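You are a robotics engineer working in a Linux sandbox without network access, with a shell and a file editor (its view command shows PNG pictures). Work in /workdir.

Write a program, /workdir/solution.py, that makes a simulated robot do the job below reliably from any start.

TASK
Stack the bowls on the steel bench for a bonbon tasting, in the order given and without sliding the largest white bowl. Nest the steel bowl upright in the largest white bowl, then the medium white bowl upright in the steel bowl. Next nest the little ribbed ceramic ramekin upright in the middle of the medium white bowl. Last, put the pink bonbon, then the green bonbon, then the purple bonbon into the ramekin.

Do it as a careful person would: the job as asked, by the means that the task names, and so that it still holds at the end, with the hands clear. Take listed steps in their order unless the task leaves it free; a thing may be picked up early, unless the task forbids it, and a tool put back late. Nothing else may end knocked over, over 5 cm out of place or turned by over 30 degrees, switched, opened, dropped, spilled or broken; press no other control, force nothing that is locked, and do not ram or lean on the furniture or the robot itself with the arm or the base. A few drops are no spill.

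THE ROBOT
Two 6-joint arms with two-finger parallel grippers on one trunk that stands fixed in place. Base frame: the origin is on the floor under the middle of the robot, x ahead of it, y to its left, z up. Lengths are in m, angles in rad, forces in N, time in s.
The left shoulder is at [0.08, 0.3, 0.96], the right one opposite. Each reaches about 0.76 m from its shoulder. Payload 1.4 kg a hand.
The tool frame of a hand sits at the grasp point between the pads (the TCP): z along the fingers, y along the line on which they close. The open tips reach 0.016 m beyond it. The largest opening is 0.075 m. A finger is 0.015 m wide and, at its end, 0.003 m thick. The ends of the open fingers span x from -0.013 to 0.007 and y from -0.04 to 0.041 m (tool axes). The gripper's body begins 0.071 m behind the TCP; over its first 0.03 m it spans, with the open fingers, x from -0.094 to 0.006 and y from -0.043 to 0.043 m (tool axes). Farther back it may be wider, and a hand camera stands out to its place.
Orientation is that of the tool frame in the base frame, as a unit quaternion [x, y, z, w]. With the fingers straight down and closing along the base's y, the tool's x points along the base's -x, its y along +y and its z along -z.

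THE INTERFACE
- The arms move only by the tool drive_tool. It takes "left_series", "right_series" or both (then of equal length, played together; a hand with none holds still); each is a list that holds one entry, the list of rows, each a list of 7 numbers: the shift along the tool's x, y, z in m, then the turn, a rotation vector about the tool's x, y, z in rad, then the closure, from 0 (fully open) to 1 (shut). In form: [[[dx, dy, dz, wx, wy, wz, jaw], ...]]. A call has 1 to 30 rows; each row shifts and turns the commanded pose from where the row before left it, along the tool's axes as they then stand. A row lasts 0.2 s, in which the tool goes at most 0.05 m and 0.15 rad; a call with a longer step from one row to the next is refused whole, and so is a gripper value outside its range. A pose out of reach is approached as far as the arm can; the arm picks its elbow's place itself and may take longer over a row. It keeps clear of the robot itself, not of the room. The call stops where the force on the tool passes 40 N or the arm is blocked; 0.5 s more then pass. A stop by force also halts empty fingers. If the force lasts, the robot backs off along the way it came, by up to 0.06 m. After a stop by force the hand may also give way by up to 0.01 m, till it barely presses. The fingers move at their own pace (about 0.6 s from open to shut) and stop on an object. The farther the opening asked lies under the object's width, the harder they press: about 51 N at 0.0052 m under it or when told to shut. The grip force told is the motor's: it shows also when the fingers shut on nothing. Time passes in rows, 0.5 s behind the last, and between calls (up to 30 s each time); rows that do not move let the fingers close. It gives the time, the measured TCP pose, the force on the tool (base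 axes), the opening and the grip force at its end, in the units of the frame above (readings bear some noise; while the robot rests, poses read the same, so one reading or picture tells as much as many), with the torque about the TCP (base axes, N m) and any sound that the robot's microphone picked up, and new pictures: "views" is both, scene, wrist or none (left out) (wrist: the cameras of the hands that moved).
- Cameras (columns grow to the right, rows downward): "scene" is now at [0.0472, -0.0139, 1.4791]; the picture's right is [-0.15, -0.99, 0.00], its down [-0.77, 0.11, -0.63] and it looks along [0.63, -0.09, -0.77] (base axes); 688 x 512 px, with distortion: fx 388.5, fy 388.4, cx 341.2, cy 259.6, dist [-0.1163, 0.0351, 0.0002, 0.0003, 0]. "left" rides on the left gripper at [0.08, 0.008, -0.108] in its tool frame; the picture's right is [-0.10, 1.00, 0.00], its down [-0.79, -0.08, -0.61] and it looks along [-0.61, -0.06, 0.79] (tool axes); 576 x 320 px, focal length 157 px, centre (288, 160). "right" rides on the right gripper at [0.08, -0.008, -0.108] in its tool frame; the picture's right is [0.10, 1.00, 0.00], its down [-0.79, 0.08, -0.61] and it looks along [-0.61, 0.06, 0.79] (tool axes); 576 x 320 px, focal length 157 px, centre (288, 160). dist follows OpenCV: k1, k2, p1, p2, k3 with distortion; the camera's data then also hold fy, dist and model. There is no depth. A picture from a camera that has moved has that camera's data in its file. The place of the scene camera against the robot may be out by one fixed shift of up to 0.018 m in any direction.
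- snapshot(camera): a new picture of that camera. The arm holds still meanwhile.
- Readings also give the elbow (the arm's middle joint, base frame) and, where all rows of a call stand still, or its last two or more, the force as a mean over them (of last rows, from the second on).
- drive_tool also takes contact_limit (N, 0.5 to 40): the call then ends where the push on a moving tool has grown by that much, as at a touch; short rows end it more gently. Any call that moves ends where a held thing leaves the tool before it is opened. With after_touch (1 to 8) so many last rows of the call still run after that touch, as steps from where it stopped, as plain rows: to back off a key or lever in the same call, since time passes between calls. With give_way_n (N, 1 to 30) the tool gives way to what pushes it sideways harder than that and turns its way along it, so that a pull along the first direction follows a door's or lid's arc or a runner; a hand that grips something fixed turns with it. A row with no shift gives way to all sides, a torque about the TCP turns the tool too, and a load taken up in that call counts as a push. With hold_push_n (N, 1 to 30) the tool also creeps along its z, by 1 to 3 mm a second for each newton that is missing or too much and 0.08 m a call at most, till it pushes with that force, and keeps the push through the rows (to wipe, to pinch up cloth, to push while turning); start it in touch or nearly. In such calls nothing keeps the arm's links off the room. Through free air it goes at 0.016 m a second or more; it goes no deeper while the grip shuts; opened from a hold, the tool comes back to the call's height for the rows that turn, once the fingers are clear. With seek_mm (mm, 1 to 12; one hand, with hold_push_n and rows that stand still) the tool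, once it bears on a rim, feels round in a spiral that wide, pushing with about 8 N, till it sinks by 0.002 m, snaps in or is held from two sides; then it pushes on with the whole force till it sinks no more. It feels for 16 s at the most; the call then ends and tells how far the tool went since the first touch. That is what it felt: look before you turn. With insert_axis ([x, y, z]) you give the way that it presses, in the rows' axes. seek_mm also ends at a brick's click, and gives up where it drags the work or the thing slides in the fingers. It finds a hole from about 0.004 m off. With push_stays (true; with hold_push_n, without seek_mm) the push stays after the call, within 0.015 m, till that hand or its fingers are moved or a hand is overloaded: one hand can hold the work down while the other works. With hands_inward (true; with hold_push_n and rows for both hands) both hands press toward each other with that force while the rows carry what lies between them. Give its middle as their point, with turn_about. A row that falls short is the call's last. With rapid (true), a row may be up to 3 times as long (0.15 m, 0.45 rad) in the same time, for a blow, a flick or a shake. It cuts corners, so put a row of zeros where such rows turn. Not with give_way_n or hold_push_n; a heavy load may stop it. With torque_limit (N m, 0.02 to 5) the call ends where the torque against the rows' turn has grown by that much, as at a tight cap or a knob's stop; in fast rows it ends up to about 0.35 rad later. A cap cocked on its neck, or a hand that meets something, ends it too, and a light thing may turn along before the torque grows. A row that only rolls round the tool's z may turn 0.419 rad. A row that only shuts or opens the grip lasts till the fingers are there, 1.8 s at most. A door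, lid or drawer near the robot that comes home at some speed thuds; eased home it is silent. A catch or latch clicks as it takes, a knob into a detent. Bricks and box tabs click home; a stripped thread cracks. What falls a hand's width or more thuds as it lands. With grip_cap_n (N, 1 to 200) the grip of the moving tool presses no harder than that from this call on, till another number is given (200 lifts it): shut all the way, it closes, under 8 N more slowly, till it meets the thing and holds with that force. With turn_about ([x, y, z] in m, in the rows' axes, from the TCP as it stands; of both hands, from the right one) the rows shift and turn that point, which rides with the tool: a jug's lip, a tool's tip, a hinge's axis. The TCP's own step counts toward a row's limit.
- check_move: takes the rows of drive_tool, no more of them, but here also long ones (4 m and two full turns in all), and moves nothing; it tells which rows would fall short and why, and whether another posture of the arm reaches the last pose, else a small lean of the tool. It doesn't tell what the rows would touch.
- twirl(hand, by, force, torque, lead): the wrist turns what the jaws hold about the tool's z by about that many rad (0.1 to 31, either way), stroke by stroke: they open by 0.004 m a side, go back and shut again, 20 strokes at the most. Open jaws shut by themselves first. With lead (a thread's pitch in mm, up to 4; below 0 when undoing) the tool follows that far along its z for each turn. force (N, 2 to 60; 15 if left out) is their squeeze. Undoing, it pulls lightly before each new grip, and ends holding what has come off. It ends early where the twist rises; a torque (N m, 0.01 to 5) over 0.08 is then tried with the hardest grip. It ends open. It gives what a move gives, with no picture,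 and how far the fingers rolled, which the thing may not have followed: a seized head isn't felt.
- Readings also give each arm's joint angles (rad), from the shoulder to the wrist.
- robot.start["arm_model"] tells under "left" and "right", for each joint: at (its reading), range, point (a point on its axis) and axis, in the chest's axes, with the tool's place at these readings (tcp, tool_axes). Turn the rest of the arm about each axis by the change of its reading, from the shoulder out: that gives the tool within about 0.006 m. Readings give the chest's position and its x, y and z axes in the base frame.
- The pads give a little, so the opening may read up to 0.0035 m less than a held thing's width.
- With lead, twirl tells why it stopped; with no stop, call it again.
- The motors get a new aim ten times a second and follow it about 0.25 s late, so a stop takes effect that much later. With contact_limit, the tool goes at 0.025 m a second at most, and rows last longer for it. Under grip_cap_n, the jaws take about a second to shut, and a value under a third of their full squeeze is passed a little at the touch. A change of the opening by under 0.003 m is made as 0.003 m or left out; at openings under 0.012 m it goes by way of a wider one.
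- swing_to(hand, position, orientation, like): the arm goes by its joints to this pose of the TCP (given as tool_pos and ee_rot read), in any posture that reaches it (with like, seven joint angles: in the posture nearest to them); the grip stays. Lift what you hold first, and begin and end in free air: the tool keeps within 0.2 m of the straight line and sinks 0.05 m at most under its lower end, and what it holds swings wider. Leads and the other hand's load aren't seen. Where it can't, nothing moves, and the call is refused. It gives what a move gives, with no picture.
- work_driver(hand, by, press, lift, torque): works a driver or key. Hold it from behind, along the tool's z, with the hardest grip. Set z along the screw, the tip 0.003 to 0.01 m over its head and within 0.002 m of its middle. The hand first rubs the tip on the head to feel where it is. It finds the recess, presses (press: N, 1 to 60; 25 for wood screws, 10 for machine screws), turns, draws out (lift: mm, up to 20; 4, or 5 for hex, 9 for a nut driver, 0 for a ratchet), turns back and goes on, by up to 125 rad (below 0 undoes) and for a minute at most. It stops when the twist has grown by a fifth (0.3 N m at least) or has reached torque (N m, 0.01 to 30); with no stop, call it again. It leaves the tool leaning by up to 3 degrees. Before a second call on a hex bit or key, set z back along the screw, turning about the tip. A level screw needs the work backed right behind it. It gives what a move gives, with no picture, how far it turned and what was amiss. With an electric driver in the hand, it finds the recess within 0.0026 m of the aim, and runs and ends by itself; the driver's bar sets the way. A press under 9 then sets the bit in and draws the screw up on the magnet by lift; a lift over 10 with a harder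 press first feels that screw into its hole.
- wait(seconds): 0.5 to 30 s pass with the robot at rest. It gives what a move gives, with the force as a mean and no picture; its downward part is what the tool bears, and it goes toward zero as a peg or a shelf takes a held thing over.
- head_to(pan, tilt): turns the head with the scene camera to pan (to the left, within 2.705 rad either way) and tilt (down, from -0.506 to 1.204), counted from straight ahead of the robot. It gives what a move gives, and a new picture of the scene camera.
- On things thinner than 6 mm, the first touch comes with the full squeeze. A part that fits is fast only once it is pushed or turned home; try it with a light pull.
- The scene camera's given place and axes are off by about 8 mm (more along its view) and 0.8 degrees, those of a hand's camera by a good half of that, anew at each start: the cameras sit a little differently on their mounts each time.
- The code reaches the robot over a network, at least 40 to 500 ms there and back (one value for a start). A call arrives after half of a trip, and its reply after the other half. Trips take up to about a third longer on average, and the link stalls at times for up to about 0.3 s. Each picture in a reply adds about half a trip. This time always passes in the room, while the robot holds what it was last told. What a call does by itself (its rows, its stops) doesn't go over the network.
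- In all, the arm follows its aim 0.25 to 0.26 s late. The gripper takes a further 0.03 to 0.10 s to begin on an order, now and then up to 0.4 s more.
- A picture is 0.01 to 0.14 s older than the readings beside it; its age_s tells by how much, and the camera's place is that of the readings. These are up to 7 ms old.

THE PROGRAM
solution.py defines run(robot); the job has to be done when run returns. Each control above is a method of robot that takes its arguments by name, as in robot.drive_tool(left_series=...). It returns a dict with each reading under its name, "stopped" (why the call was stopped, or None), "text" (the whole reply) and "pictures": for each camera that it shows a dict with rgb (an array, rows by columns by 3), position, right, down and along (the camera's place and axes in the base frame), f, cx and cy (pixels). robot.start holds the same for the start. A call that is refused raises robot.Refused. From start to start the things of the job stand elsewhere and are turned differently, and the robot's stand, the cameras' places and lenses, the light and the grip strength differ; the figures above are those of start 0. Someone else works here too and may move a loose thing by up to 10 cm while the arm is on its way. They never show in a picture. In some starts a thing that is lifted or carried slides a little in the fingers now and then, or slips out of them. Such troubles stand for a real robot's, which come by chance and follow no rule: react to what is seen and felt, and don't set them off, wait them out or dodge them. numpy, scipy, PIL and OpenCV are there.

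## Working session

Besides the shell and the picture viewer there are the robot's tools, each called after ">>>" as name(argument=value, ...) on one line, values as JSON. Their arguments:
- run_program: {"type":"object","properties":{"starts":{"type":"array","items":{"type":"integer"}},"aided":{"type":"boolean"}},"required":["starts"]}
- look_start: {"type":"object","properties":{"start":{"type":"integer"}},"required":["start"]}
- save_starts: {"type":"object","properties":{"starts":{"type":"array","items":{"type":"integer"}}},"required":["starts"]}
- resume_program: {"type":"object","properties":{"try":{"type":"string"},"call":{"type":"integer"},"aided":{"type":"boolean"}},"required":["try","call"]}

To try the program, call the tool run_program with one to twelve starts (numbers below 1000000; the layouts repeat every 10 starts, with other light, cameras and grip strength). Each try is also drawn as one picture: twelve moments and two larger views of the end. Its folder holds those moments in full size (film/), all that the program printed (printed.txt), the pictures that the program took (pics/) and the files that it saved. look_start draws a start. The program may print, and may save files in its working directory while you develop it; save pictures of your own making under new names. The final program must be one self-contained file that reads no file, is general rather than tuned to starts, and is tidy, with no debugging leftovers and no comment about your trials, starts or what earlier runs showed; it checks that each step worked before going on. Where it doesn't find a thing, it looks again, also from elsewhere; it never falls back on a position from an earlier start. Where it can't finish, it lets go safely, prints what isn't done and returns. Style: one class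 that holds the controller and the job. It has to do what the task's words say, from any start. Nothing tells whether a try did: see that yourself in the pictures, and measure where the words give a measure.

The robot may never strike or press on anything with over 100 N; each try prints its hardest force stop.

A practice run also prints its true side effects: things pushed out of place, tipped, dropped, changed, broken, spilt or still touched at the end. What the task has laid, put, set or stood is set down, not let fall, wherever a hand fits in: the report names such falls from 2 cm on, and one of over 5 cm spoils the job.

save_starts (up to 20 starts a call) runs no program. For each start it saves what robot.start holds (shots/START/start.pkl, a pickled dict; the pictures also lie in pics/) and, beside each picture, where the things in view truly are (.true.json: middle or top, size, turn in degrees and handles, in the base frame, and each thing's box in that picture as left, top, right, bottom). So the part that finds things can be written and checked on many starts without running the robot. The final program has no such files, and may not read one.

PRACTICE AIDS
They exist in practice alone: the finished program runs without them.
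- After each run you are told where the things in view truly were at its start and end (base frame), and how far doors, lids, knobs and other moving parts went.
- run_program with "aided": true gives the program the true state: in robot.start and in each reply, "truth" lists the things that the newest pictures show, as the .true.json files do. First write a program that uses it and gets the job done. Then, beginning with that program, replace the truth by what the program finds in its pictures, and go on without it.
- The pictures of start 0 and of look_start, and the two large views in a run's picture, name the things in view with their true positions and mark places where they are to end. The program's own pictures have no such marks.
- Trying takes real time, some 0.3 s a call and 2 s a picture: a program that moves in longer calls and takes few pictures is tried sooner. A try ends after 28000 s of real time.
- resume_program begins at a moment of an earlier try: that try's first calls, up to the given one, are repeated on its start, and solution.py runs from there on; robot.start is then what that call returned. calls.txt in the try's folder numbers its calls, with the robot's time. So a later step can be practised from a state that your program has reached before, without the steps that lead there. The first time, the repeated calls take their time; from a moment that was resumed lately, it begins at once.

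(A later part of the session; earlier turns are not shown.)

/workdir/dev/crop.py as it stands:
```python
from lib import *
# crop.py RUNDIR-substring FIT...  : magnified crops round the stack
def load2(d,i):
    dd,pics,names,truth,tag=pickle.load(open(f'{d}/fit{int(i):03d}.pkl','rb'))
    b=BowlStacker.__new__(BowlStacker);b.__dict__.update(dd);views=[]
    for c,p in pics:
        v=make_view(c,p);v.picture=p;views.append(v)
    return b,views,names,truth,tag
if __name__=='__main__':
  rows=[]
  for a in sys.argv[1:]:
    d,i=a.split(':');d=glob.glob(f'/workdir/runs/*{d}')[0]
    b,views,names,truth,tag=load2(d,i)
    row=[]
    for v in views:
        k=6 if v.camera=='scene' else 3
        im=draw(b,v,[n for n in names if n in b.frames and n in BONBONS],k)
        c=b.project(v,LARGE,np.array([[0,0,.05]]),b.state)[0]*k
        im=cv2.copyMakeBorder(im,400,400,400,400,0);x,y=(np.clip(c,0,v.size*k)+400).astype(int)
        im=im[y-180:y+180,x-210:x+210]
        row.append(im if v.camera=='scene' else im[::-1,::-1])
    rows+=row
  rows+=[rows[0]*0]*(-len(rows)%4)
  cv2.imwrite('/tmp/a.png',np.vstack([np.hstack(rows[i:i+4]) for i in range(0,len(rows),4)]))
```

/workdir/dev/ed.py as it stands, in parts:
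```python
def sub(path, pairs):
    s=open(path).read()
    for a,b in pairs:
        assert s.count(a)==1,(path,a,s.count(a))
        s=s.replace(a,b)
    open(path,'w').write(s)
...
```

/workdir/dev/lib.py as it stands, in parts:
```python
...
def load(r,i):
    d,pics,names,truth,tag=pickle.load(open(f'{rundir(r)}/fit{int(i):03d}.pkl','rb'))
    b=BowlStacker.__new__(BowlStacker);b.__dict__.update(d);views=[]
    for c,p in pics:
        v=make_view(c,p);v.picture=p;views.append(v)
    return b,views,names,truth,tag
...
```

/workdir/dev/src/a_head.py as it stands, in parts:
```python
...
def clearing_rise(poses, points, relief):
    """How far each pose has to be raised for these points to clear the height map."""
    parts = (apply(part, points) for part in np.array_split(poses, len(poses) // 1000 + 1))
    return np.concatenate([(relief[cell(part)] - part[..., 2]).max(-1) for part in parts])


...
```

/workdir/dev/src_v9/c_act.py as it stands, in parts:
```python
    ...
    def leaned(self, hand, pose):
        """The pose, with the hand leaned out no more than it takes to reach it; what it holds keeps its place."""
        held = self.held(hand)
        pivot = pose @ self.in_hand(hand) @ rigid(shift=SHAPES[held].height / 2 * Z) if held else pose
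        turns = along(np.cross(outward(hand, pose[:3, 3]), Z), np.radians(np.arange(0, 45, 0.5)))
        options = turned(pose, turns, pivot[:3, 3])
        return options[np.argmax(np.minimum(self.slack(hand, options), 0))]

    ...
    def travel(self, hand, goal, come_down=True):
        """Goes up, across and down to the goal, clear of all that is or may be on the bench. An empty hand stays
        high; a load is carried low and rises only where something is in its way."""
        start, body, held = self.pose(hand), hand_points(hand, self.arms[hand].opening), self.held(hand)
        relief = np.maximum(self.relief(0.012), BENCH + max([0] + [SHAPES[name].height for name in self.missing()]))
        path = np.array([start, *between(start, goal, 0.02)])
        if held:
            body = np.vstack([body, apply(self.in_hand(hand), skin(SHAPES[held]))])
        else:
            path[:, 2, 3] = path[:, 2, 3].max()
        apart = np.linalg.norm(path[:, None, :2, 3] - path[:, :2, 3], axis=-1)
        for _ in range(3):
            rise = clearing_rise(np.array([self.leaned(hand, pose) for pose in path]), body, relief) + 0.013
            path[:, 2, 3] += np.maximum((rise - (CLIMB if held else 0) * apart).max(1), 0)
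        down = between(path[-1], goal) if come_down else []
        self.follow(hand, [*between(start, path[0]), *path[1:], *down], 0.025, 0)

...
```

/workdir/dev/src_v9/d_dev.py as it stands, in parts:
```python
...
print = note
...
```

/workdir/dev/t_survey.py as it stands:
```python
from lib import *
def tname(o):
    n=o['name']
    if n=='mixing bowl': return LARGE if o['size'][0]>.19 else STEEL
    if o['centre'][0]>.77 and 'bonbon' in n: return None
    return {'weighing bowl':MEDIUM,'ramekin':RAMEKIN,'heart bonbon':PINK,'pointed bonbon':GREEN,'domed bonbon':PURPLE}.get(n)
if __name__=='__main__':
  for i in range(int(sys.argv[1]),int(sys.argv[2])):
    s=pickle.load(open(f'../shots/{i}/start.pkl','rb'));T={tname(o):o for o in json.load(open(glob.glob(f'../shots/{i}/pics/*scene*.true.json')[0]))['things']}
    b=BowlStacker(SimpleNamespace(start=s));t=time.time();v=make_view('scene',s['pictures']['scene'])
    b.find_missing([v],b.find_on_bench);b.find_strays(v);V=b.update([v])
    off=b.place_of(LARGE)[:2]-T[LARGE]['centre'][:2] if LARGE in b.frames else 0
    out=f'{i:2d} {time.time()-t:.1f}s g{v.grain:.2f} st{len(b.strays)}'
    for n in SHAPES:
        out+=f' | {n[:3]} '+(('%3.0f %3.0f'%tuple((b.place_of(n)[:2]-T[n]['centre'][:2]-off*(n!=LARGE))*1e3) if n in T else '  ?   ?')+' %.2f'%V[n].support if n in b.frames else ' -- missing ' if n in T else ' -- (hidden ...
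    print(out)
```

```bash
cd /workdir/dev; cat src/b_see.py
```

```text
class BowlStacker:
    """Holds what is known of the robot and the bench, drives the arms and does the job.

    A step that does not go as planned raises RuntimeError; the job then looks anew and goes on from what it finds.
    """

    def __init__(self, robot):
        self.robot = robot
        names = ['scene', *SHAPES] + [hand + part for hand in SIDE for part in ('', ' joints', ' camera')]
        self.slot = {name: slice(6 * i, 6 * i + 6) for i, name in enumerate(names)}
        self.state = np.zeros(6 * len(names))
        self.covariance = np.zeros((len(self.state),) * 2)
        self.frames, self.strays, self.footprints = {}, [], []
        self.handled, self.laid = set(), set()
        self.head, self.tries, self.misses, self.checked = None, Counter(), {}, False
        self.arms = {hand: SimpleNamespace(q=None, command=None, bias=np.zeros(6), closure=0.0, opening=WIDEST,
                                           squeeze=0, parked=False, calibrated=False) for hand in SIDE}
        self.read(robot.start)
        self.attach('scene', None, camera_pose(robot.start['pictures']['scene']))
        self.doubt('scene', 0.009, 0.012)
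        for hand in SIDE:
            tool = arm_frames(hand, self.arms[hand].q)[-1]
            self.attach(hand + ' camera', hand, inverse(tool) @ camera_pose(robot.start['pictures'][hand]))
            self.doubt(hand + ' camera', 0.005, np.array([0.003, 0.003, 0.0065]))
            self.doubt_arm(hand)

    # What is known: each frame hangs on a parent, with a small correction that is part of the filter's state.

    def attach(self, name, parent, before, after=rigid()):
        self.frames[name] = SimpleNamespace(parent=parent, before=before, after=after)
        slot = self.slot[name]
        self.state[slot] = self.covariance[slot] = self.covariance[:, slot] = 0

    def doubt(self, name, turn, shift):
        """Adds this much uncertainty to a frame."""
        slot = self.slot[name]
        self.covariance[slot, slot] += np.diag(np.r_[turn * np.ones(3), shift * np.ones(3)] ** 2)

    def doubt_arm(self, hand):
        """The joints may be off by some degrees, but so that the TCP is off by millimetres only."""
        self.doubt(hand + ' joints', 0.04, 0.04)
        self.doubt(hand, 0.015, 0.01)
        q = arm_joints(hand, pointing([0.55, 0.2 * SIDE[hand], 1.0], 0, 0.8))
        slope = derivative(lambda state: self.hand_pose(hand, q, state)[..., :3, 3], self.state)[1]
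        self.covariance = self.solve(slope / 0.01, np.zeros(3))[1]

    def hand_pose(self, hand, q, state):
        error = state[..., self.slot[hand]]
        return arm_frames(hand, q + state[..., self.slot[hand + ' joints']])[-1] @ rigid(error[..., :3], error[..., 3:])

    def pose(self, name, state=None):
        """The true pose of a hand, a camera or a thing (at the middle of its foot)."""
        state = self.state if state is None else state
        if name is None:
            return np.eye(4)
        if name in SIDE:
            return self.hand_pose(name, self.arms[name].q, state)
        frame, error = self.frames[name], state[..., self.slot[name]]
        return self.pose(frame.parent, state) @ frame.before @ rigid(error[..., :3], error[..., 3:]) @ frame.after

    def place_of(self, name):
        return self.pose(name)[:3, 3]

    def known(self, names=SHAPES):
        return [name for name in names if name in self.frames]

    def missing(self, names=SHAPES):
        return [name for name in names if name not in self.frames]

    def contents(self, parent):
        """The things in a bowl or a hand, or with None those on the bench."""
        return [name for name in self.known() if self.frames[name].parent == parent]

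    def held(self, hand):
        return next(iter(self.contents(hand)), None)

    def carried(self, name):
        return name in SIDE or name is not None and self.carried(self.frames[name].parent)

    def forget(self, name):
        for other in self.contents(name):
            self.forget(other)
        self.frames.pop(name, None)

    def stand(self, name, place, spread=0.01):
        """Notes that a thing stands on the bench."""
        self.attach(name, None, rigid(shift=[*place[:2], BENCH]))
        self.doubt(name, 0.002, np.array([spread, spread, 0.0003]))

    def nest(self, name, bowl, offset, spread):
        """Notes that a thing lies in a bowl, about this far from its seat; a bowl may tilt about its rim's middle."""
        up = SHAPES[name].height * Z
        top = rigid(shift=self.seat(bowl) + offset + up)
        self.attach(name, bowl, inverse(self.pose(bowl)) @ top, rigid(shift=-up))
        self.doubt(name, 15 * spread * (name in BOWLS), np.array([spread, spread, 0.4 * spread]))

    def lean(self, name, pose):
        """Notes that a bowl lies tilted, at about this pose."""
        up = SHAPES[name].height * Z
        self.attach(name, None, pose @ rigid(shift=up), rigid(shift=-up))
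        self.doubt(name, 0.08, 0.006)

    def seat(self, target):
        """Where a thing's foot comes to rest: the target is a bowl or a spot on the bench."""
        return self.place_of(target) + SHAPES[target].floor * Z if isinstance(target, str) else target

    def root(self):
        values, vectors = np.linalg.eigh(self.covariance)
        return vectors * np.sqrt(np.maximum(values, 0))

    def solve(self, slope, misfit):
        """The state and its covariance after measurements of unit variance."""
        root = self.root()
        scaled = slope @ root
        gain = root @ np.linalg.inv(np.eye(len(root)) + scaled.T @ scaled)
        return self.state + gain @ (scaled.T @ misfit), gain @ root.T

    def read(self, reply):
        """Takes in the readings; the arms' errors drift as they move."""
        for hand, arm in self.arms.items():
            tool = rigid(Rotation.from_quat(reply[hand + '_ee_rot']).as_rotvec(), reply[hand + '_tool_pos'])
            q = arm_joints(hand, tool)
            if arm.q is not None:
                drift = np.minimum(0.3 * np.abs(q - arm.q), 0.002) + 0.012 * np.abs(q - arm.q)
                self.doubt(hand + ' joints', drift[:3], drift[3:])
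                self.doubt(hand, 0.3 * drift.max(), 0.1 * drift.max())
            arm.q, arm.opening, arm.squeeze = q, reply[hand + '_opening'], reply[hand + '_gripper_force']

    # Fitting what is known to the pictures.

    def project(self, view, name, points, state):
        return to_pixels(view, apply(inverse(self.pose(view.camera, state)) @ self.pose(name, state), points))

    def point_at(self, view, pixel, height):
        """Where the ray through a pixel comes down to this height."""
        camera = self.pose(view.camera)
        ray = camera[:3, :3] @ to_ray(view, pixel)
        return camera[:3, 3] + ray * (height - camera[2, 3]) / min(ray[2], -1e-6)

    def robot_balls(self, state):
        """Centres and radii of balls that cover the arms."""
        balls = []
        for hand, arm in self.arms.items():
            shoulder, elbow, wrist, _, _ = arm_frames(hand, arm.q + state[self.slot[hand + ' joints']])
            tool, fingers = self.pose(hand, state), finger_points(arm.opening)
            plate = [(x, y, z) for x in np.linspace(-0.085, -0.01, 5) for y in (-0.04, 0, 0.04) for z in (-0.07, -0.09)]
            parts = ((shoulder, np.linspace(ZERO, UPPER_ARM * Z, 8), 0.055),
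                     (elbow, np.linspace(ZERO, [-0.058, 0, 0.014], 3), 0.068),
                     (elbow, np.linspace([-0.058, 0, 0.014], FOREARM * Z, 10), 0.052),
                     (wrist, np.linspace([0, 0, WRIST], [-0.075, 0, WRIST], 4), 0.045),
                     (tool, np.linspace([-0.044, 0, -0.11], -TCP, 4), 0.036),
                     (tool, np.array(plate), 0.02),
                     (tool, fingers, 0.003 - 0.08 * fingers[:, 2]),
                     (tool, camera_stalk(hand), np.r_[[0.009] * 10, 0.022]))
            balls += [np.c_[apply(frame, centres), radius * np.ones(len(centres))] for frame, centres, radius in parts]
        return np.vstack(balls)

    def behind_bowls(self, view, name, points, state):
        """Which of these points a bowl other than the named one hides."""
        eye, hidden = self.pose(view.camera, state)[:3, 3], np.zeros(len(points), bool)
        for bowl in set(self.known(BOWLS)) - {name}:
            into_bowl = inverse(self.pose(bowl, state))
            hidden |= behind_wall(SHAPES[bowl], apply(into_bowl, points), apply(into_bowl, eye[None])[0])
        return hidden

    def in_sight(self, view, name, points, state, balls):
        """Which of a frame's points lie within the picture, with no bowl and no part of the robot in front."""
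        camera, points = self.pose(view.camera, state), apply(self.pose(name, state), points)
        eye, local = camera[:3, 3], apply(inverse(camera), points)
        pixels = to_pixels(view, local)
        seen = (local[:, 2] > 0.02) & (pixels > 4).all(1) & (pixels < view.size - 5).all(1)
        seen &= ~self.behind_bowls(view, name, points, state)
        if name not in SIDE:
            balls = balls[np.linalg.norm(balls[:, :3] - eye, axis=1) > 0.04]
            centres = balls[:, :3] - eye
            depth = unit(points - eye) @ centres.T
            covered = ((centres ** 2).sum(1) - depth ** 2 < balls[:, 3] ** 2) & (depth > 0)
            seen &= ~(covered & (depth < np.linalg.norm(points - eye, axis=1)[:, None] + 0.004)).any(1)
        return seen

    def contours(self, pairs, state):
        """The stretches of outline that should show in each view, of bowls and of a hand's own fingers."""
        found, balls = [], self.robot_balls(state)
        for view, name in pairs:
            if name in BOWLS:
                eye = (inverse(self.pose(name, state)) @ self.pose(view.camera, state))[:3, 3]
                points, tangents = outline(SHAPES[name], eye, max(4 * np.linalg.norm(eye) / view.focal[0], 0.003))
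            elif view.camera == name + ' camera':
                edges = [edge + Y * self.arms[name].opening / 2 for edge in FINGER_EDGES]
                points, tangents = sample(edges + [edge * [1, -1, 1] for edge in edges], 0.003)
            else:
                continue
            seen = self.in_sight(view, name, points, state, balls)
            if seen.sum() >= 11:
                points, tangents = points[seen], tangents[seen]
                pixels, ahead = (self.project(view, name, at, state) for at in (points, points + tangents * MM))
                found.append(SimpleNamespace(view=view, name=name, share=seen.mean(), points=points, pixels=pixels,
                                             normals=unit(ahead - pixels)[:, ::-1] * [1, -1]))
        return found

    def normal_slope(self, contour, state):
        """How a contour's pixels move along their normals as the state changes."""
        slope = derivative(partial(self.project, contour.view, contour.name, contour.points), state)[1]
        return np.einsum('nc,nck->nk', contour.normals, slope)

    def patches_in(self, bowl, view, name):
        """The patches of a bonbon's colour that show within a bowl's rim."""
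        foot, thing = self.place_of(bowl), SHAPES[bowl]
        return [blob for blob in view.blobs[name] if blob.area > 20 and thing.radius - thing.wall
                > np.linalg.norm((self.point_at(view, blob.middle, foot[2] + thing.height) - foot)[:2])]

    def sightings(self, pairs, state):
        """For each bonbon that should show, how far off the patch of its colour lies, if there is one nearby."""
        found, balls = [], self.robot_balls(state)
        for view, name in pairs:
            if name not in BONBONS:
                continue
            points = skin(SHAPES[name])
            seen = self.in_sight(view, name, points, state, balls)
            if seen.mean() < 0.25:
                continue
            pixels, slope = derivative(partial(self.project, view, name, points), state)
            (middle, area), whole = patch(pixels[seen]), patch(pixels)[1]
            if area < max(0.35 * whole, 25):
                continue
            sighting = SimpleNamespace(view=view, name=name, share=seen.mean() ** 2, slope=slope[seen].mean(0),
                                       misfit=None)
            for blob in sorted(view.blobs[name], key=lambda blob: blob.area):
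                if 0.45 * area < blob.area < 1.7 * whole and np.linalg.norm(blob.middle - middle) < 2 + whole ** 0.5:
                    sighting.misfit = blob.middle - middle
                    sighting.noise = 0.4 + whole ** 0.5 * (0.03 + 0.25 * (1 - min(area, blob.area) / whole))
            found.append(sighting)
        return found

    def search(self, pairs):
        """The likely state whose outlines lie best on the pictures' edges, found by annealed sampling."""
        contours, root = self.contours(pairs, self.state), self.root()
        if not contours:
            return self.state
        slope = np.vstack([self.normal_slope(contour, self.state) for contour in contours]) @ root
        _, pixels, directions = np.linalg.svd(slope / 10, full_matrices=False)
        directions, pixels = directions[pixels > 0.7], pixels[pixels > 0.7]
        if not len(pixels):
            return self.state
        random = np.random.default_rng(0)
        draws = random.normal(size=(3000 if pixels[0] > 6 else 600, len(pixels))) * 1.2
        draws[0] = 0
        for blur in np.geomspace(np.clip(pixels[0] / 3, 2, 6), 1.2, 12 if pixels[0] > 6 else 6):
            states = self.state + draws @ directions @ root.T
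            score = -0.5 * (draws ** 2).sum(1)
            for contour in contours:
                at = self.project(contour.view, contour.name, contour.points[::2], states)
                gap = edge_distance(contour.view, at, contour.normals[::2])
                score += (1 / (1 + (gap / blur) ** 2)).sum(1)
            best = draws[np.argsort(-score)[:40]]
            jitter = np.minimum(blur / pixels, 0.6) * random.uniform(0.2, 1.5, (800, 1))
            draws = np.vstack([best, np.repeat(best, 20, axis=0) + random.normal(size=jitter.shape) * jitter])
        return self.state + best[0] @ directions @ root.T

    def refine(self, pairs, state):
        """The state and its covariance with the outlines pulled on to edges and the bonbons on to their patches."""
        for reach in 4, 3, 2.5, 2.5:
            slopes, misfits = [np.zeros((1, len(state)))], [np.zeros(1)]
            for contour in self.contours(pairs, state):
                offset, clarity = nearest_edges(contour.view, contour.pixels, contour.normals, reach)
                weight = np.sqrt(clarity / (1 + (3 * offset / reach) ** 2) / (1 + len(offset) / 25)) / 0.5
                slopes.append(self.normal_slope(contour, state) * weight[:, None])
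                misfits.append(offset * weight)
            sightings = [sighting for sighting in self.sightings(pairs, state) if sighting.misfit is not None]
            slopes += [sighting.slope / sighting.noise for sighting in sightings]
            misfits += [sighting.misfit / sighting.noise for sighting in sightings]
            slope = np.vstack(slopes)
            state, covariance = self.solve(slope, np.concatenate(misfits) + slope @ (state - self.state))
        return state, covariance

    def marks(self, pairs, state):
        """For each thing in each view: the share of it that is in sight, the part of that which the picture bears
        out, and how far that is beyond chance."""
        contours = self.contours(pairs, state)
        for mark in contours:
            mark.support = (edge_distance(mark.view, mark.pixels, mark.normals) < 1.2).mean()
            mark.weight = (mark.support - 0.3) * len(mark.pixels) ** 0.5
        sightings = self.sightings(pairs, state)
        for mark in sightings:
            mark.support = float(mark.misfit is not None and np.linalg.norm(mark.misfit) < 3 * mark.noise)
            mark.weight = 3 * mark.support
        return contours + sightings

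    def fit(self, views, names):
        """Updates the state from the things that are about where they were expected. Gives for each thing the
        cameras that saw it, how well it fits, whether a camera missed it, and whether it is clearly not there."""
        pairs, absent = [(view, name) for view in views for name in names], set()
        while True:
            state, covariance = self.refine(pairs, self.search(pairs))
            marks = self.marks(pairs, state)
            worst = min(marks, key=lambda mark: mark.support, default=None)
            if worst is None or worst.support >= 0.45:
                break
            pairs = [(view, name) for view, name in pairs if view is not worst.view or name != worst.name]
            if worst.support < 0.35 and worst.share > 0.5:
                absent.add(worst.name)
        self.state, self.covariance = state, covariance
        verdicts = {}
        for name in self.known(names):
            own, parent = [mark for mark in marks if mark.name == name and mark.weight > 1.4], self.frames[name].parent
            cameras = {mark.view.camera for mark in own}
            if name in BONBONS and parent in BOWLS:
                cameras |= {view.camera for view in views if self.patches_in(parent, view, name)}
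            verdicts[name] = SimpleNamespace(cameras=cameras, missed=name in absent,
                                             gone=name in absent and not cameras,
                                             support=max([mark.support for mark in own], default=0),
                                             weight=sum(mark.weight for mark in own))
        return verdicts

    def update(self, views):
        """Fits all that is known to the views. A bowl in a bowl or a hand may have shifted there and gets a wider
        search if it fits badly."""
        for name in self.known():
            held = self.frames[name].parent in SIDE
            self.doubt(name, 0.015 * (held and name in BOWLS), 0.0015 if held else np.array([0.0005, 0.0005, 0]))
        verdicts = self.fit(views, self.known())
        for name in self.known(BOWLS):
            parent = self.frames[name].parent
            if parent in BOWLS and verdicts[name].gone or parent in SIDE and verdicts[name].support < 0.7:
                before = self.state.copy(), self.covariance.copy()
                self.doubt(name, 0.15, 0.008)
                wider = self.fit(views, self.known())
                if wider[name].weight > verdicts[name].weight + 0.8:
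                    verdicts = wider
                else:
                    self.state, self.covariance = before
        return verdicts

    def fit_fingers(self, hand, view, least):
        """Updates the place of a hand's camera from the hand's own fingers, and tells whether they fit this well."""
        pairs = [(view, hand)]
        state, covariance = self.refine(pairs, self.search(pairs))
        found = any(mark.support > least for mark in self.marks(pairs, state))
        if found:
            self.state, self.covariance = state, covariance
        return found

    def fit_touch(self, hand):
        """Takes in that a hand's fingertips rest on the bench, unless they are too far from it for that."""
        height, slope = derivative(lambda state: apply(self.pose(hand, state), CORNER[None])[..., 2], self.state)
        misfit = BENCH + CORNER_HEIGHT - height
        if abs(misfit[0]) < 0.007:
            self.state, self.covariance = self.solve(slope / MM, misfit / MM)

    def forget_gone(self, verdicts, names):
        for name in names:
            if name in self.frames and verdicts[name].gone and not self.carried(name):
                self.forget(name)

    # Finding things.

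    def gap_around(self, points, name):
        """How far a thing that stood at these points would be from the other things on the bench."""
        gaps = [np.linalg.norm(points[..., :2] - self.place_of(other)[:2], axis=-1) - SHAPES[other].radius
                for other in self.contents(None) if other != name]
        return np.min(gaps + [np.ones(points.shape[:-1])], axis=0) - SHAPES[name].radius

    def footprint(self, name):
        return self.place_of(name) + ring(SHAPES[name].foot, 0, circle(12))

    def unexplained(self, views):
        return [without_edges(view, self.contours([(view, bowl) for bowl in self.known(BOWLS)], self.state))
                for view in views]

    def try_bowl(self, views, name, guesses):
        """Keeps the guess at which a bowl's whole outline fits best, if it fits well."""
        pairs, results = [(view, name) for view in views], []
        for guess in guesses:
            guess()
            state, covariance = self.refine(pairs, self.search(pairs))
            weight = sum(mark.weight for mark in self.marks(pairs, state) if mark.support > 0.55)
            results.append((weight, self.frames.pop(name), state, covariance))
        best = max(results, key=lambda result: result[0], default=[0])
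        if best[0] > 1.1 + 1.2 * len(views):
            _, self.frames[name], self.state, self.covariance = best

    def rim_score(self, view, name, poses, blur):
        """How well a bowl's rim would lie on the picture's edges at each of these poses."""
        thing = SHAPES[name]
        rim = ring(thing.radius - thing.wall / 2, thing.height, circle(40))
        pixels = to_pixels(view, apply(inverse(self.pose(view.camera)) @ poses, rim))
        normals = (np.roll(pixels, 1, axis=1) - np.roll(pixels, -1, axis=1))[..., ::-1] * [1, -1]
        return (1 / (1 + (edge_distance(view, pixels, normals) / blur) ** 2)).mean(1)

    def likely_places(self, view, name):
        """The free places on the bench at which a bowl's rim fits best."""
        grid = np.stack(np.meshgrid(np.arange(0.4, 0.85, 0.004), np.arange(-0.8, 0.8, 0.004), [BENCH]), -1)[:, :, 0]
        free = within_reach(grid, BOWL_REACH) & (self.gap_around(grid, name) > -0.035)
        score = np.zeros(free.shape)
        score[free] = self.rim_score(view, name, rigid(shift=grid[free]), 1.5)
        peaks = (score == maximum_filter(score, 7)) & free
        return grid[peaks][np.argsort(-score[peaks])[:4]]

    def likely_tilt(self, views, name, place):
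        """The resting pose near a place, at any tilt, at which a bowl's rim fits best, found by annealed sampling."""
        thing, relief, random = SHAPES[name], self.relief(0), np.random.default_rng(0)
        draws = random.uniform(-1, 1, (20000, 2, 3)) * [[1.6, 1.6, 0], [0.08, 0.08, 0]]
        for blur in np.geomspace(5, 1.5, 6):
            poses = rigid(draws[:, 0], place + draws[:, 1]) @ rigid(shift=-thing.height * Z)
            poses = raised(poses, clearing_rise(poses, skin(thing)[::2] * [0.9, 0.9, 1], relief))
            order = np.argsort(-sum(self.rim_score(view, name, poses, blur) for view in views))[:200]
            jitter = random.normal(size=(3000, 2, 3)) * [[0.025, 0.025, 0], [0.002, 0.002, 0]] * blur
            draws = np.vstack([draws[order], np.repeat(draws[order], 15, axis=0) + jitter])
        return poses[order[0]]

    def small_on_bench(self, view, patches):
        """The places of those patches that can be a bonbon on the bench, by their size and by the bowls around."""
        for blob in patches:
            place = self.point_at(view, blob.middle, BENCH + 0.008)
            depth = apply(inverse(self.pose(view.camera)), place[None])[0, 2]
            width = np.sqrt(4 * blob.area / np.pi) * depth / view.focal[0]
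            if within_reach(place, BONBON_REACH) and 0.018 < width < 0.042:
                if not self.behind_bowls(view, None, place[None] + 0.01 * Z, self.state)[0]:
                    yield place

    def find_on_bench(self, views, name):
        """Searches the last of these views for a bowl's outline or a bonbon's colour."""
        view = views[-1]
        if name in BOWLS:
            self.try_bowl([view], name, [partial(self.stand, name, place) for place in self.likely_places(view, name)])
        else:
            places = list(self.small_on_bench(view, view.blobs[name]))
            if places:
                self.stand(name, min(places, key=lambda place: place[0]))

    def find_in_bowls(self, views, name):
        """Searches the larger bowls for a thing; the last of these views is from above."""
        view = views[-1]
        if name in BOWLS:
            nests = [bowl for bowl in self.known(BOWLS[:BOWLS.index(name)]) if not self.contents(bowl)]
            guesses = [partial(self.nest, name, bowl, ZERO, 0.01) for bowl in nests]
            return self.try_bowl(self.unexplained(views), name, guesses)
        for bowl in self.known(BOWLS)[::-1]:
            blob = max(self.patches_in(bowl, view, name), key=lambda blob: blob.area, default=None)
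            if blob and (bowl == RAMEKIN or blob.area > 80):
                wedged = 0.03 * any(inner in BOWLS for inner in self.contents(bowl))
                seat, room = self.seat(bowl), SHAPES[bowl].radius - SHAPES[bowl].wall - SHAPES[name].radius
                offset = (self.point_at(view, blob.middle, seat[2] + wedged + 0.012) - seat) * [1, 1, 0]
                return self.nest(name, bowl, unit(offset) * min(np.linalg.norm(offset), room) + wedged * Z, 0.005)

    def find_tilted(self, views, name):
        """Searches on and by the stack for a bowl that has fallen and lies tilted."""
        around = np.vstack([ZERO, ring(0.14, 0, np.radians([90, 150, 210, 270]))]) + self.place_of(LARGE)
        views = self.unexplained(views)
        poses = [self.likely_tilt(views, name, place) for place in around]
        self.try_bowl(views, name, [partial(self.lean, name, pose) for pose in poses])

    def find_missing(self, views, find):
        """Searches for all that is not known. A find on the bench is dropped if another camera shows nothing there."""
        self.forget_gone(self.update(views), SHAPES)
        sought = self.missing()
        for name in sought:
            find(views, name)
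            if len(views) > 1 and name in self.missing(self.handled & set(BOWLS)) and LARGE in self.frames:
                self.find_tilted(views, name)
        verdicts = self.update(views) if self.known(sought) else {}
        self.forget_gone(verdicts, sought)
        for name in set(sought) & set(self.contents(None)):
            if verdicts[name].missed:
                self.forget(name)

    def find_strays(self, view):
        """Notes the other sweets that lie in the way."""
        for place in self.small_on_bench(view, blobs(view.hsv, *STRAY_HUE)):
            if self.gap_around(place, PURPLE) > -0.01:
                self.strays = [other for other in self.strays if np.linalg.norm(other - place) > 0.02] + [place]
```

```bash
cd /workdir/dev; cat loss.py | head -30; cat carry3.py | head -40; ls /workdir | head -30
```

```text
from crop import *
from t_survey import tname
d,n,h,a,b_=sys.argv[1:6]
L=pickle.load(open(f'/workdir/runs/{d}/log.pkl','rb'))
for c in range(int(a),int(b_)+1):
    k,kw,r=L[c-1];o=next((o for o in r.get('truth',[]) if (tname(o) or '')[:3]==n),{})
    print(c,k,r.get('time'),r.get(h+'_tool_pos'),r.get(h+'_opening'),r.get(h+'_gripper_force'),o.get('centre'),o.get('tilt'),r.get('stopped'))
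from crop import *
from t_survey import tname
import re
rows=[]
for d in sorted(sum([glob.glob(f'/workdir/runs/{int(r):03d}_start*') for r in sys.argv[1:]],[])):
    try: lines=open(d+'/dev.txt').read().split('\n'); L=pickle.load(open(d+'/log.pkl','rb'))
    except Exception: continue
    hand=name=None;num=lambda l:int(l[1:].split()[0])
    for i,l in enumerate(lines):
        m=re.search(r'TAKE (\w+) (\w+ \w+).*pitch (\d+)',l)
        if m: hand,name,pitch=m.groups()
        if 'PINCHED True' in l and hand:
            c0=num(l);j=next((j for j in range(i+1,len(lines)) if re.search('let go, moved|does not hold|left the tool|DROP|GO ON',lines[j])),len(lines)-1)
            res='ok  ' if 'let go' in lines[j] else 'SLIP' if 'left the tool' in lines[j] else 'LOST' if 'not hold' in lines[j] else 'othr'
            c1=num(next(x for x in lines[j:] if x.startswith('[')))-(res=='ok  ') if res!='othr' else c0
            k=max(k for k in range(c0) if L[k][1].get('grip_cap_n')==2)
            ask=(1-L[k][1][hand+'_series'][0][0][6])*75;before=L[k-1][2].get(hand+'_opening',0)*1e3;got=L[k][2][hand+'_opening']*1e3
            R=[(r[hand+'_opening']*1e3,r[hand+'_gripper_force']) for _,kw,r in L[c0-1:c1] if hand+'_gripper_force' in r]
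            lay=any('LAY' in x for x in lines[i:j])
            if res!='othr' and lay: rows.append((ask-got,f"{d[14:17]}:{d.split('start')[1]:>2} {name[:3]} {res} from {before:.1f} ask {ask:.1f} got {got:.1f} F{L[k][2][hand+'_gripper_force']} ask-got {ask-got:.1f} | "+(' '.join('%.1f/%.1f'%x for x in R) if res!='ok  ' or np.ptp([o for o,f in R])>.5 else '')))
rows.sort();print(len(rows),'ask-got of all:',' '.join('%.1f'%r[0]+('' if 'ok  ' in r[1] else '!') for r in rows))
for r in rows:
    if not r[1].endswith('| '): print(r[1][:330])
dev
pics
runs
shots
solution.py
start0
```

```bash
cd /workdir/dev; python carry3.py 043 2>&1 | cut -c1-220 | head -40
```

```text
34 ask-got of all: 1.2 1.2 1.2 1.2 1.2 1.2 1.2 1.2 1.2! 1.2 1.2 1.3 1.3 1.3 1.3 1.3 1.3 1.3 1.4 1.4 1.4 1.4! 1.4 1.4 1.4 1.4 1.4 1.5 1.5 1.6 1.6 1.6 1.7 1.7
043:68 gre LOST from 33.8 ask 29.6 got 28.4 F2.0 ask-got 1.2 | 28.4/1.8 28.4/1.7 28.4/2.5 28.0/0.1 28.0/0.0 28.0/0.1 28.0/0.1 28.0/0.1
043:65 pin LOST from 35.0 ask 30.8 got 29.4 F1.7 ask-got 1.4 | 29.3/1.7 29.3/1.5 29.3/1.6 29.3/1.9 29.3/1.8 29.3/1.3 29.3/1.8 29.3/1.7 29.3/1.8 29.3/1.5 31.9/0.1 30.9/2.7 28.9/0.0 28.8/0.0 28.8/0.0 31.7/0.1 28.7/0.0
```

```bash
cd /workdir/dev; grep -n "PINCHED\|TAKE\|LAY\|hold\|let go" ../runs/043_start65/dev.txt | cut -c1-120 | sed -n 8,40p; cat src/x_jaw1.py; cat rp.py | head -30
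```

```text
91:[124   161s] LAY left ramekin medium white bowl
106:[146   189s]     let go, moved [-0.3 -0.8  1.5]
110:[151   206s] TAKE right pink bonbon pitch 48 gape 0.046
129:[191   250s]     PINCHED True 29.3 F 1.7
132:[195   253s] LAY right pink bonbon ramekin
144:The right hand does not hold the pink bonbon.
148:[221   288s]     let go, moved [ 0.4 -0.6 -0.3]
157:[231   317s] TAKE left green bonbon pitch 44 gape 0.046
173:[265   358s]     PINCHED True 27.9 F 2.6
176:[269   361s] LAY left green bonbon [540.0  40.0 900.0]
191:[287   380s]     let go, moved [-0.7 -0.4 -0.5]
195:[292   396s] TAKE right green bonbon pitch 44 gape 0.046
209:[328   440s]     PINCHED True 27.7 F 2.1
212:[332   442s] LAY right green bonbon ramekin
227:[353   469s]     let go, moved [-0.1  0.4  0.8]
231:[358   486s] TAKE left purple bonbon pitch 32 gape 0.046
246:[421   554s]     PINCHED True 27.4 F 1.9
249:[425   556s] LAY left purple bonbon [540.0  40.0 900.0]
264:[441   572s]     let go, moved [-1.1 -0.0 -0.3]
268:[446   589s] TAKE right purple bonbon pitch 36 gape 0.046
282:[485   636s]     PINCHED False 25.2 F 0.1
285:[487   639s]     let go, moved [ 0.8 -1.4  0.8]
290:[489   641s]     let go, moved [ 0.2 -0.2 -0.1]
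294:[493   653s] TAKE right purple bonbon pitch 36 gape 0.046
310:[530   701s]     PINCHED False 25.4 F 0.1
313:[532   704s]     let go, moved [-0.1  0.5 -0.1]
318:[534   706s]     let go, moved [-0.3  0.4 -0.1]
322:[538   717s] TAKE right purple bonbon pitch 36 gape 0.046
339:[577   767s]     PINCHED True 27.5 F 3.2
342:[581   770s] LAY right purple bonbon ramekin
357:[602   794s]     let go, moved [ 0.1  0.3 -1.8]
364:[607   802s]     let go, moved [ 0.7  0.2 -0.2]
import numpy as np, pickle
def run(robot):
    rng = np.random.default_rng(int(robot.start['pictures']['scene']['rgb'].sum())); out = []; H = 'left', 'right'
    def jaws(asks, rows=1, **o):
        r = robot.drive_tool(views='none', **{h + '_series': [[[0] * 6 + [float(1 - a / 75)]] * rows] for h, a in zip(H, asks)}, **o)
        return np.array([r[h + '_opening'] * 1e3 for h in H]), r['time']
    for k in range(330):
        cap = (2, 2, 2, 10, 200)[k % 5]
        a0 = rng.uniform(42, 48, 2)
        o0, t0 = jaws(a0, grip_cap_n=cap)
        a1 = o0 - rng.uniform(0.2, 13 if k % 2 else 7, 2)
        o1, t1 = jaws(a1)
        o2, t2 = jaws(a1, 2)
        out += [(cap, i, a0[i], o0[i], a1[i], o1[i], o2[i], t1 - t0) for i in (0, 1)]
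        if k % 2 == 0: jaws([30, 30])
    pickle.dump(np.array(out), open('jaw.pkl', 'wb'))
from e11 import *
from multiprocessing import Pool
REF={(t.s,t.f):t.r for t in pickle.load(open('/tmp/e12.pkl','rb'))}
def replay(s,Cls,few=True):
    d=f'../runs/011_start{s}';L=pickle.load(open(d+'/log.pkl','rb'));b=None;at=0;res={};trials={t.f:t for t in TR if t.s==s};last=None
    for l in open(d+'/dev.txt'):
        if l.startswith('TRIAL') and b is not None:
            n={'pur':PURPLE,'gre':GREEN,'pin':PINK}[l[6:9]]
            if n in b.frames: b.doubt(n,0,np.array([.006,.006,0]))
        m=re.match(r'\[ *(\d+).*  fit(\d+)',l)
        if not m: continue
        call,f=int(m[1]),int(m[2])
        if not os.path.exists(f'{d}/fit{f:03d}.pkl'): break
        o,views,names,truth,tag=load2(d,f)
        if b is None:
            if f<1: continue
            b=o;b.__class__=Cls
        else:
            for c,kw,r in L[at:call]:
                if 'left_tool_pos' in r and c!='snapshot': b.read(r)
            b.frames['scene'].before=o.frames['scene'].before
            for h in SIDE: b.arms[h].calibrated=o.arms[h].calibrated
            for n in SHAPES:
                if n not in o.frames: b.frames.pop(n,None)
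                elif n not in b.frames or not np.allclose(o.frames[n].before,b.frames[n].before): b.stand(n,o.place_of(n))
        at=call
        if few and b.arms['left'].calibrated:
            b.skip=[n for n in SHAPES if n not in (LARGE,tag)]
        b.update(views,[n for n in names if n in SIDE])
        if f in trials and tag in b.frames and (s,f) in REF:
```

```bash
cd /workdir/dev; python loss.py 043_start65 pin right 187 215 | cut -c1-170; python - <<'E'
import pickle
L=pickle.load(open('/workdir/runs/043_start65/log.pkl','rb'))
for c in range(186,215):
    k,kw,r=L[c-1]
    if 'right_series' in kw: print(c,len(kw['right_series'][0]),round((1-kw['right_series'][0][0][6])*75,2),kw.get('grip_cap_n'))
E
```

```text
187 drive_tool 245.9 [0.5281, -0.2777, 0.9037] 0.03 0.2 [0.53, -0.271, 0.907] 0 None
188 drive_tool 246.9 [0.5281, -0.2777, 0.9037] 0.035 0.1 [0.53, -0.271, 0.907] 0 None
189 drive_tool 247.8 [0.5281, -0.2777, 0.9037] 0.0294 1.7 [0.53, -0.271, 0.908] 0 None
190 drive_tool 248.8 [0.5281, -0.2776, 0.9039] 0.0293 1.4 [0.53, -0.271, 0.908] 0 None
191 wait 250.5 [0.5282, -0.2776, 0.9039] 0.0293 1.7 [0.53, -0.271, 0.908] 0 None
192 drive_tool 251.8 [0.527, -0.2777, 0.9199] 0.0293 1.5 [0.529, -0.271, 0.923] 0 None
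193 drive_tool 252.9 [0.5282, -0.2777, 0.9206] 0.0293 1.6 [0.53, -0.272, 0.924] 0 None
194 snapshot None None None None [0.53, -0.272, 0.924] 0 None
195 snapshot None None None None [0.53, -0.272, 0.924] 0 None
196 drive_tool 258.6 [0.6442, -0.0976, 0.9745] 0.0293 1.9 [0.644, -0.092, 0.977] 2 None
197 snapshot None None None None [0.643, -0.092, 0.977] 2 None
198 snapshot None None None None [0.643, -0.092, 0.977] 2 None
199 drive_tool 261.4 [0.6546, -0.0938, 0.9874] 0.0293 1.8 [0.654, -0.088, 0.992] 6 None
200 drive_tool 262.5 [0.6549, -0.0917, 0.9899] 0.0293 1.3 [0.655, -0.086, 0.995] 7 None
201 drive_tool 263.5 [0.6553, -0.0924, 0.99] 0.0293 1.8 [0.655, -0.086, 0.995] 7 None
202 drive_tool 264.6 [0.6546, -0.0929, 0.9853] 0.0293 1.7 [0.654, -0.086, 0.991] 7 None
203 snapshot None None None None [0.654, -0.086, 0.991] 7 None
204 snapshot None None None None [0.654, -0.086, 0.991] 7 None
205 drive_tool 269.1 [0.6487, -0.0858, 0.9821] 0.0293 1.8 [0.643, -0.076, 0.987] 10 None
206 drive_tool 270.1 [0.6494, -0.0849, 0.9825] 0.0293 1.5 [0.644, -0.075, 0.987] 10 None
207 drive_tool 272.3 [0.6523, -0.0875, 0.9651] 0.0319 0.1 [0.655, -0.084, 0.944] 89 None
208 drive_tool 274.0 [0.6467, -0.0869, 0.9557] 0.0309 2.7 [0.655, -0.084, 0.943] 90 None
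209 drive_tool 275.6 [0.6477, -0.0867, 0.9576] 0.0289 0.0 [0.654, -0.084, 0.943] 90 None
210 snapshot None None None None [0.654, -0.084, 0.943] 90 None
211 snapshot None None None None [0.654, -0.084, 0.943] 90 None
212 wait 278.0 [0.6485, -0.0867, 0.9588] 0.0288 0.0 [0.654, -0.084, 0.943] 90 None
213 wait 279.1 [0.6483, -0.0866, 0.9586] 0.0288 0.0 [0.654, -0.084, 0.943] 90 None
214 wait 280.3 [0.6492, -0.0864, 0.956] 0.0317 0.1 [0.654, -0.083, 0.943] 90 None
215 wait 281.4 [0.6477, -0.0867, 0.9525] 0.0287 0.0 [0.654, -0.083, 0.943] 90 None
186 1 36.0 None
187 1 31.8 2
188 1 35.0 None
189 1 30.8 2
190 2 30.8 None
192 3 30.8 None
193 2 30.8 None
196 19 30.8 None
199 4 30.8 None
200 2 30.8 None
201 2 30.8 None
202 2 30.8 None
205 10 30.8 None
206 2 30.8 None
207 4 30.8 None
208 2 30.8 None
209 2 30.8 None
```

```bash
cd /workdir/dev; python - <<'E'
from ed import *
sub(C,[("""            rise = clearing_rise(np.array([self.leaned(hand, pose) for pose in path]), body, relief) + 0.013
""","""            rise = clearing_rise(np.array([self.leaned(hand, pose) for pose in path]), body, relief) + headroom
"""),
("""        apart = np.linalg.norm(path[:, None, :2, 3] - path[:, :2, 3], axis=-1)
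""","""        apart = np.linalg.norm(path[:, None, :2, 3] - path[:, :2, 3], axis=-1)
        headroom = 0.02 if held in BONBONS else 0.013
""")])
E
./build.sh; awk 'length>120' src/a_head.py src/b_see.py src/c_act.py; cp -r src src_v10
```

```text
1588 ../solution.py
```

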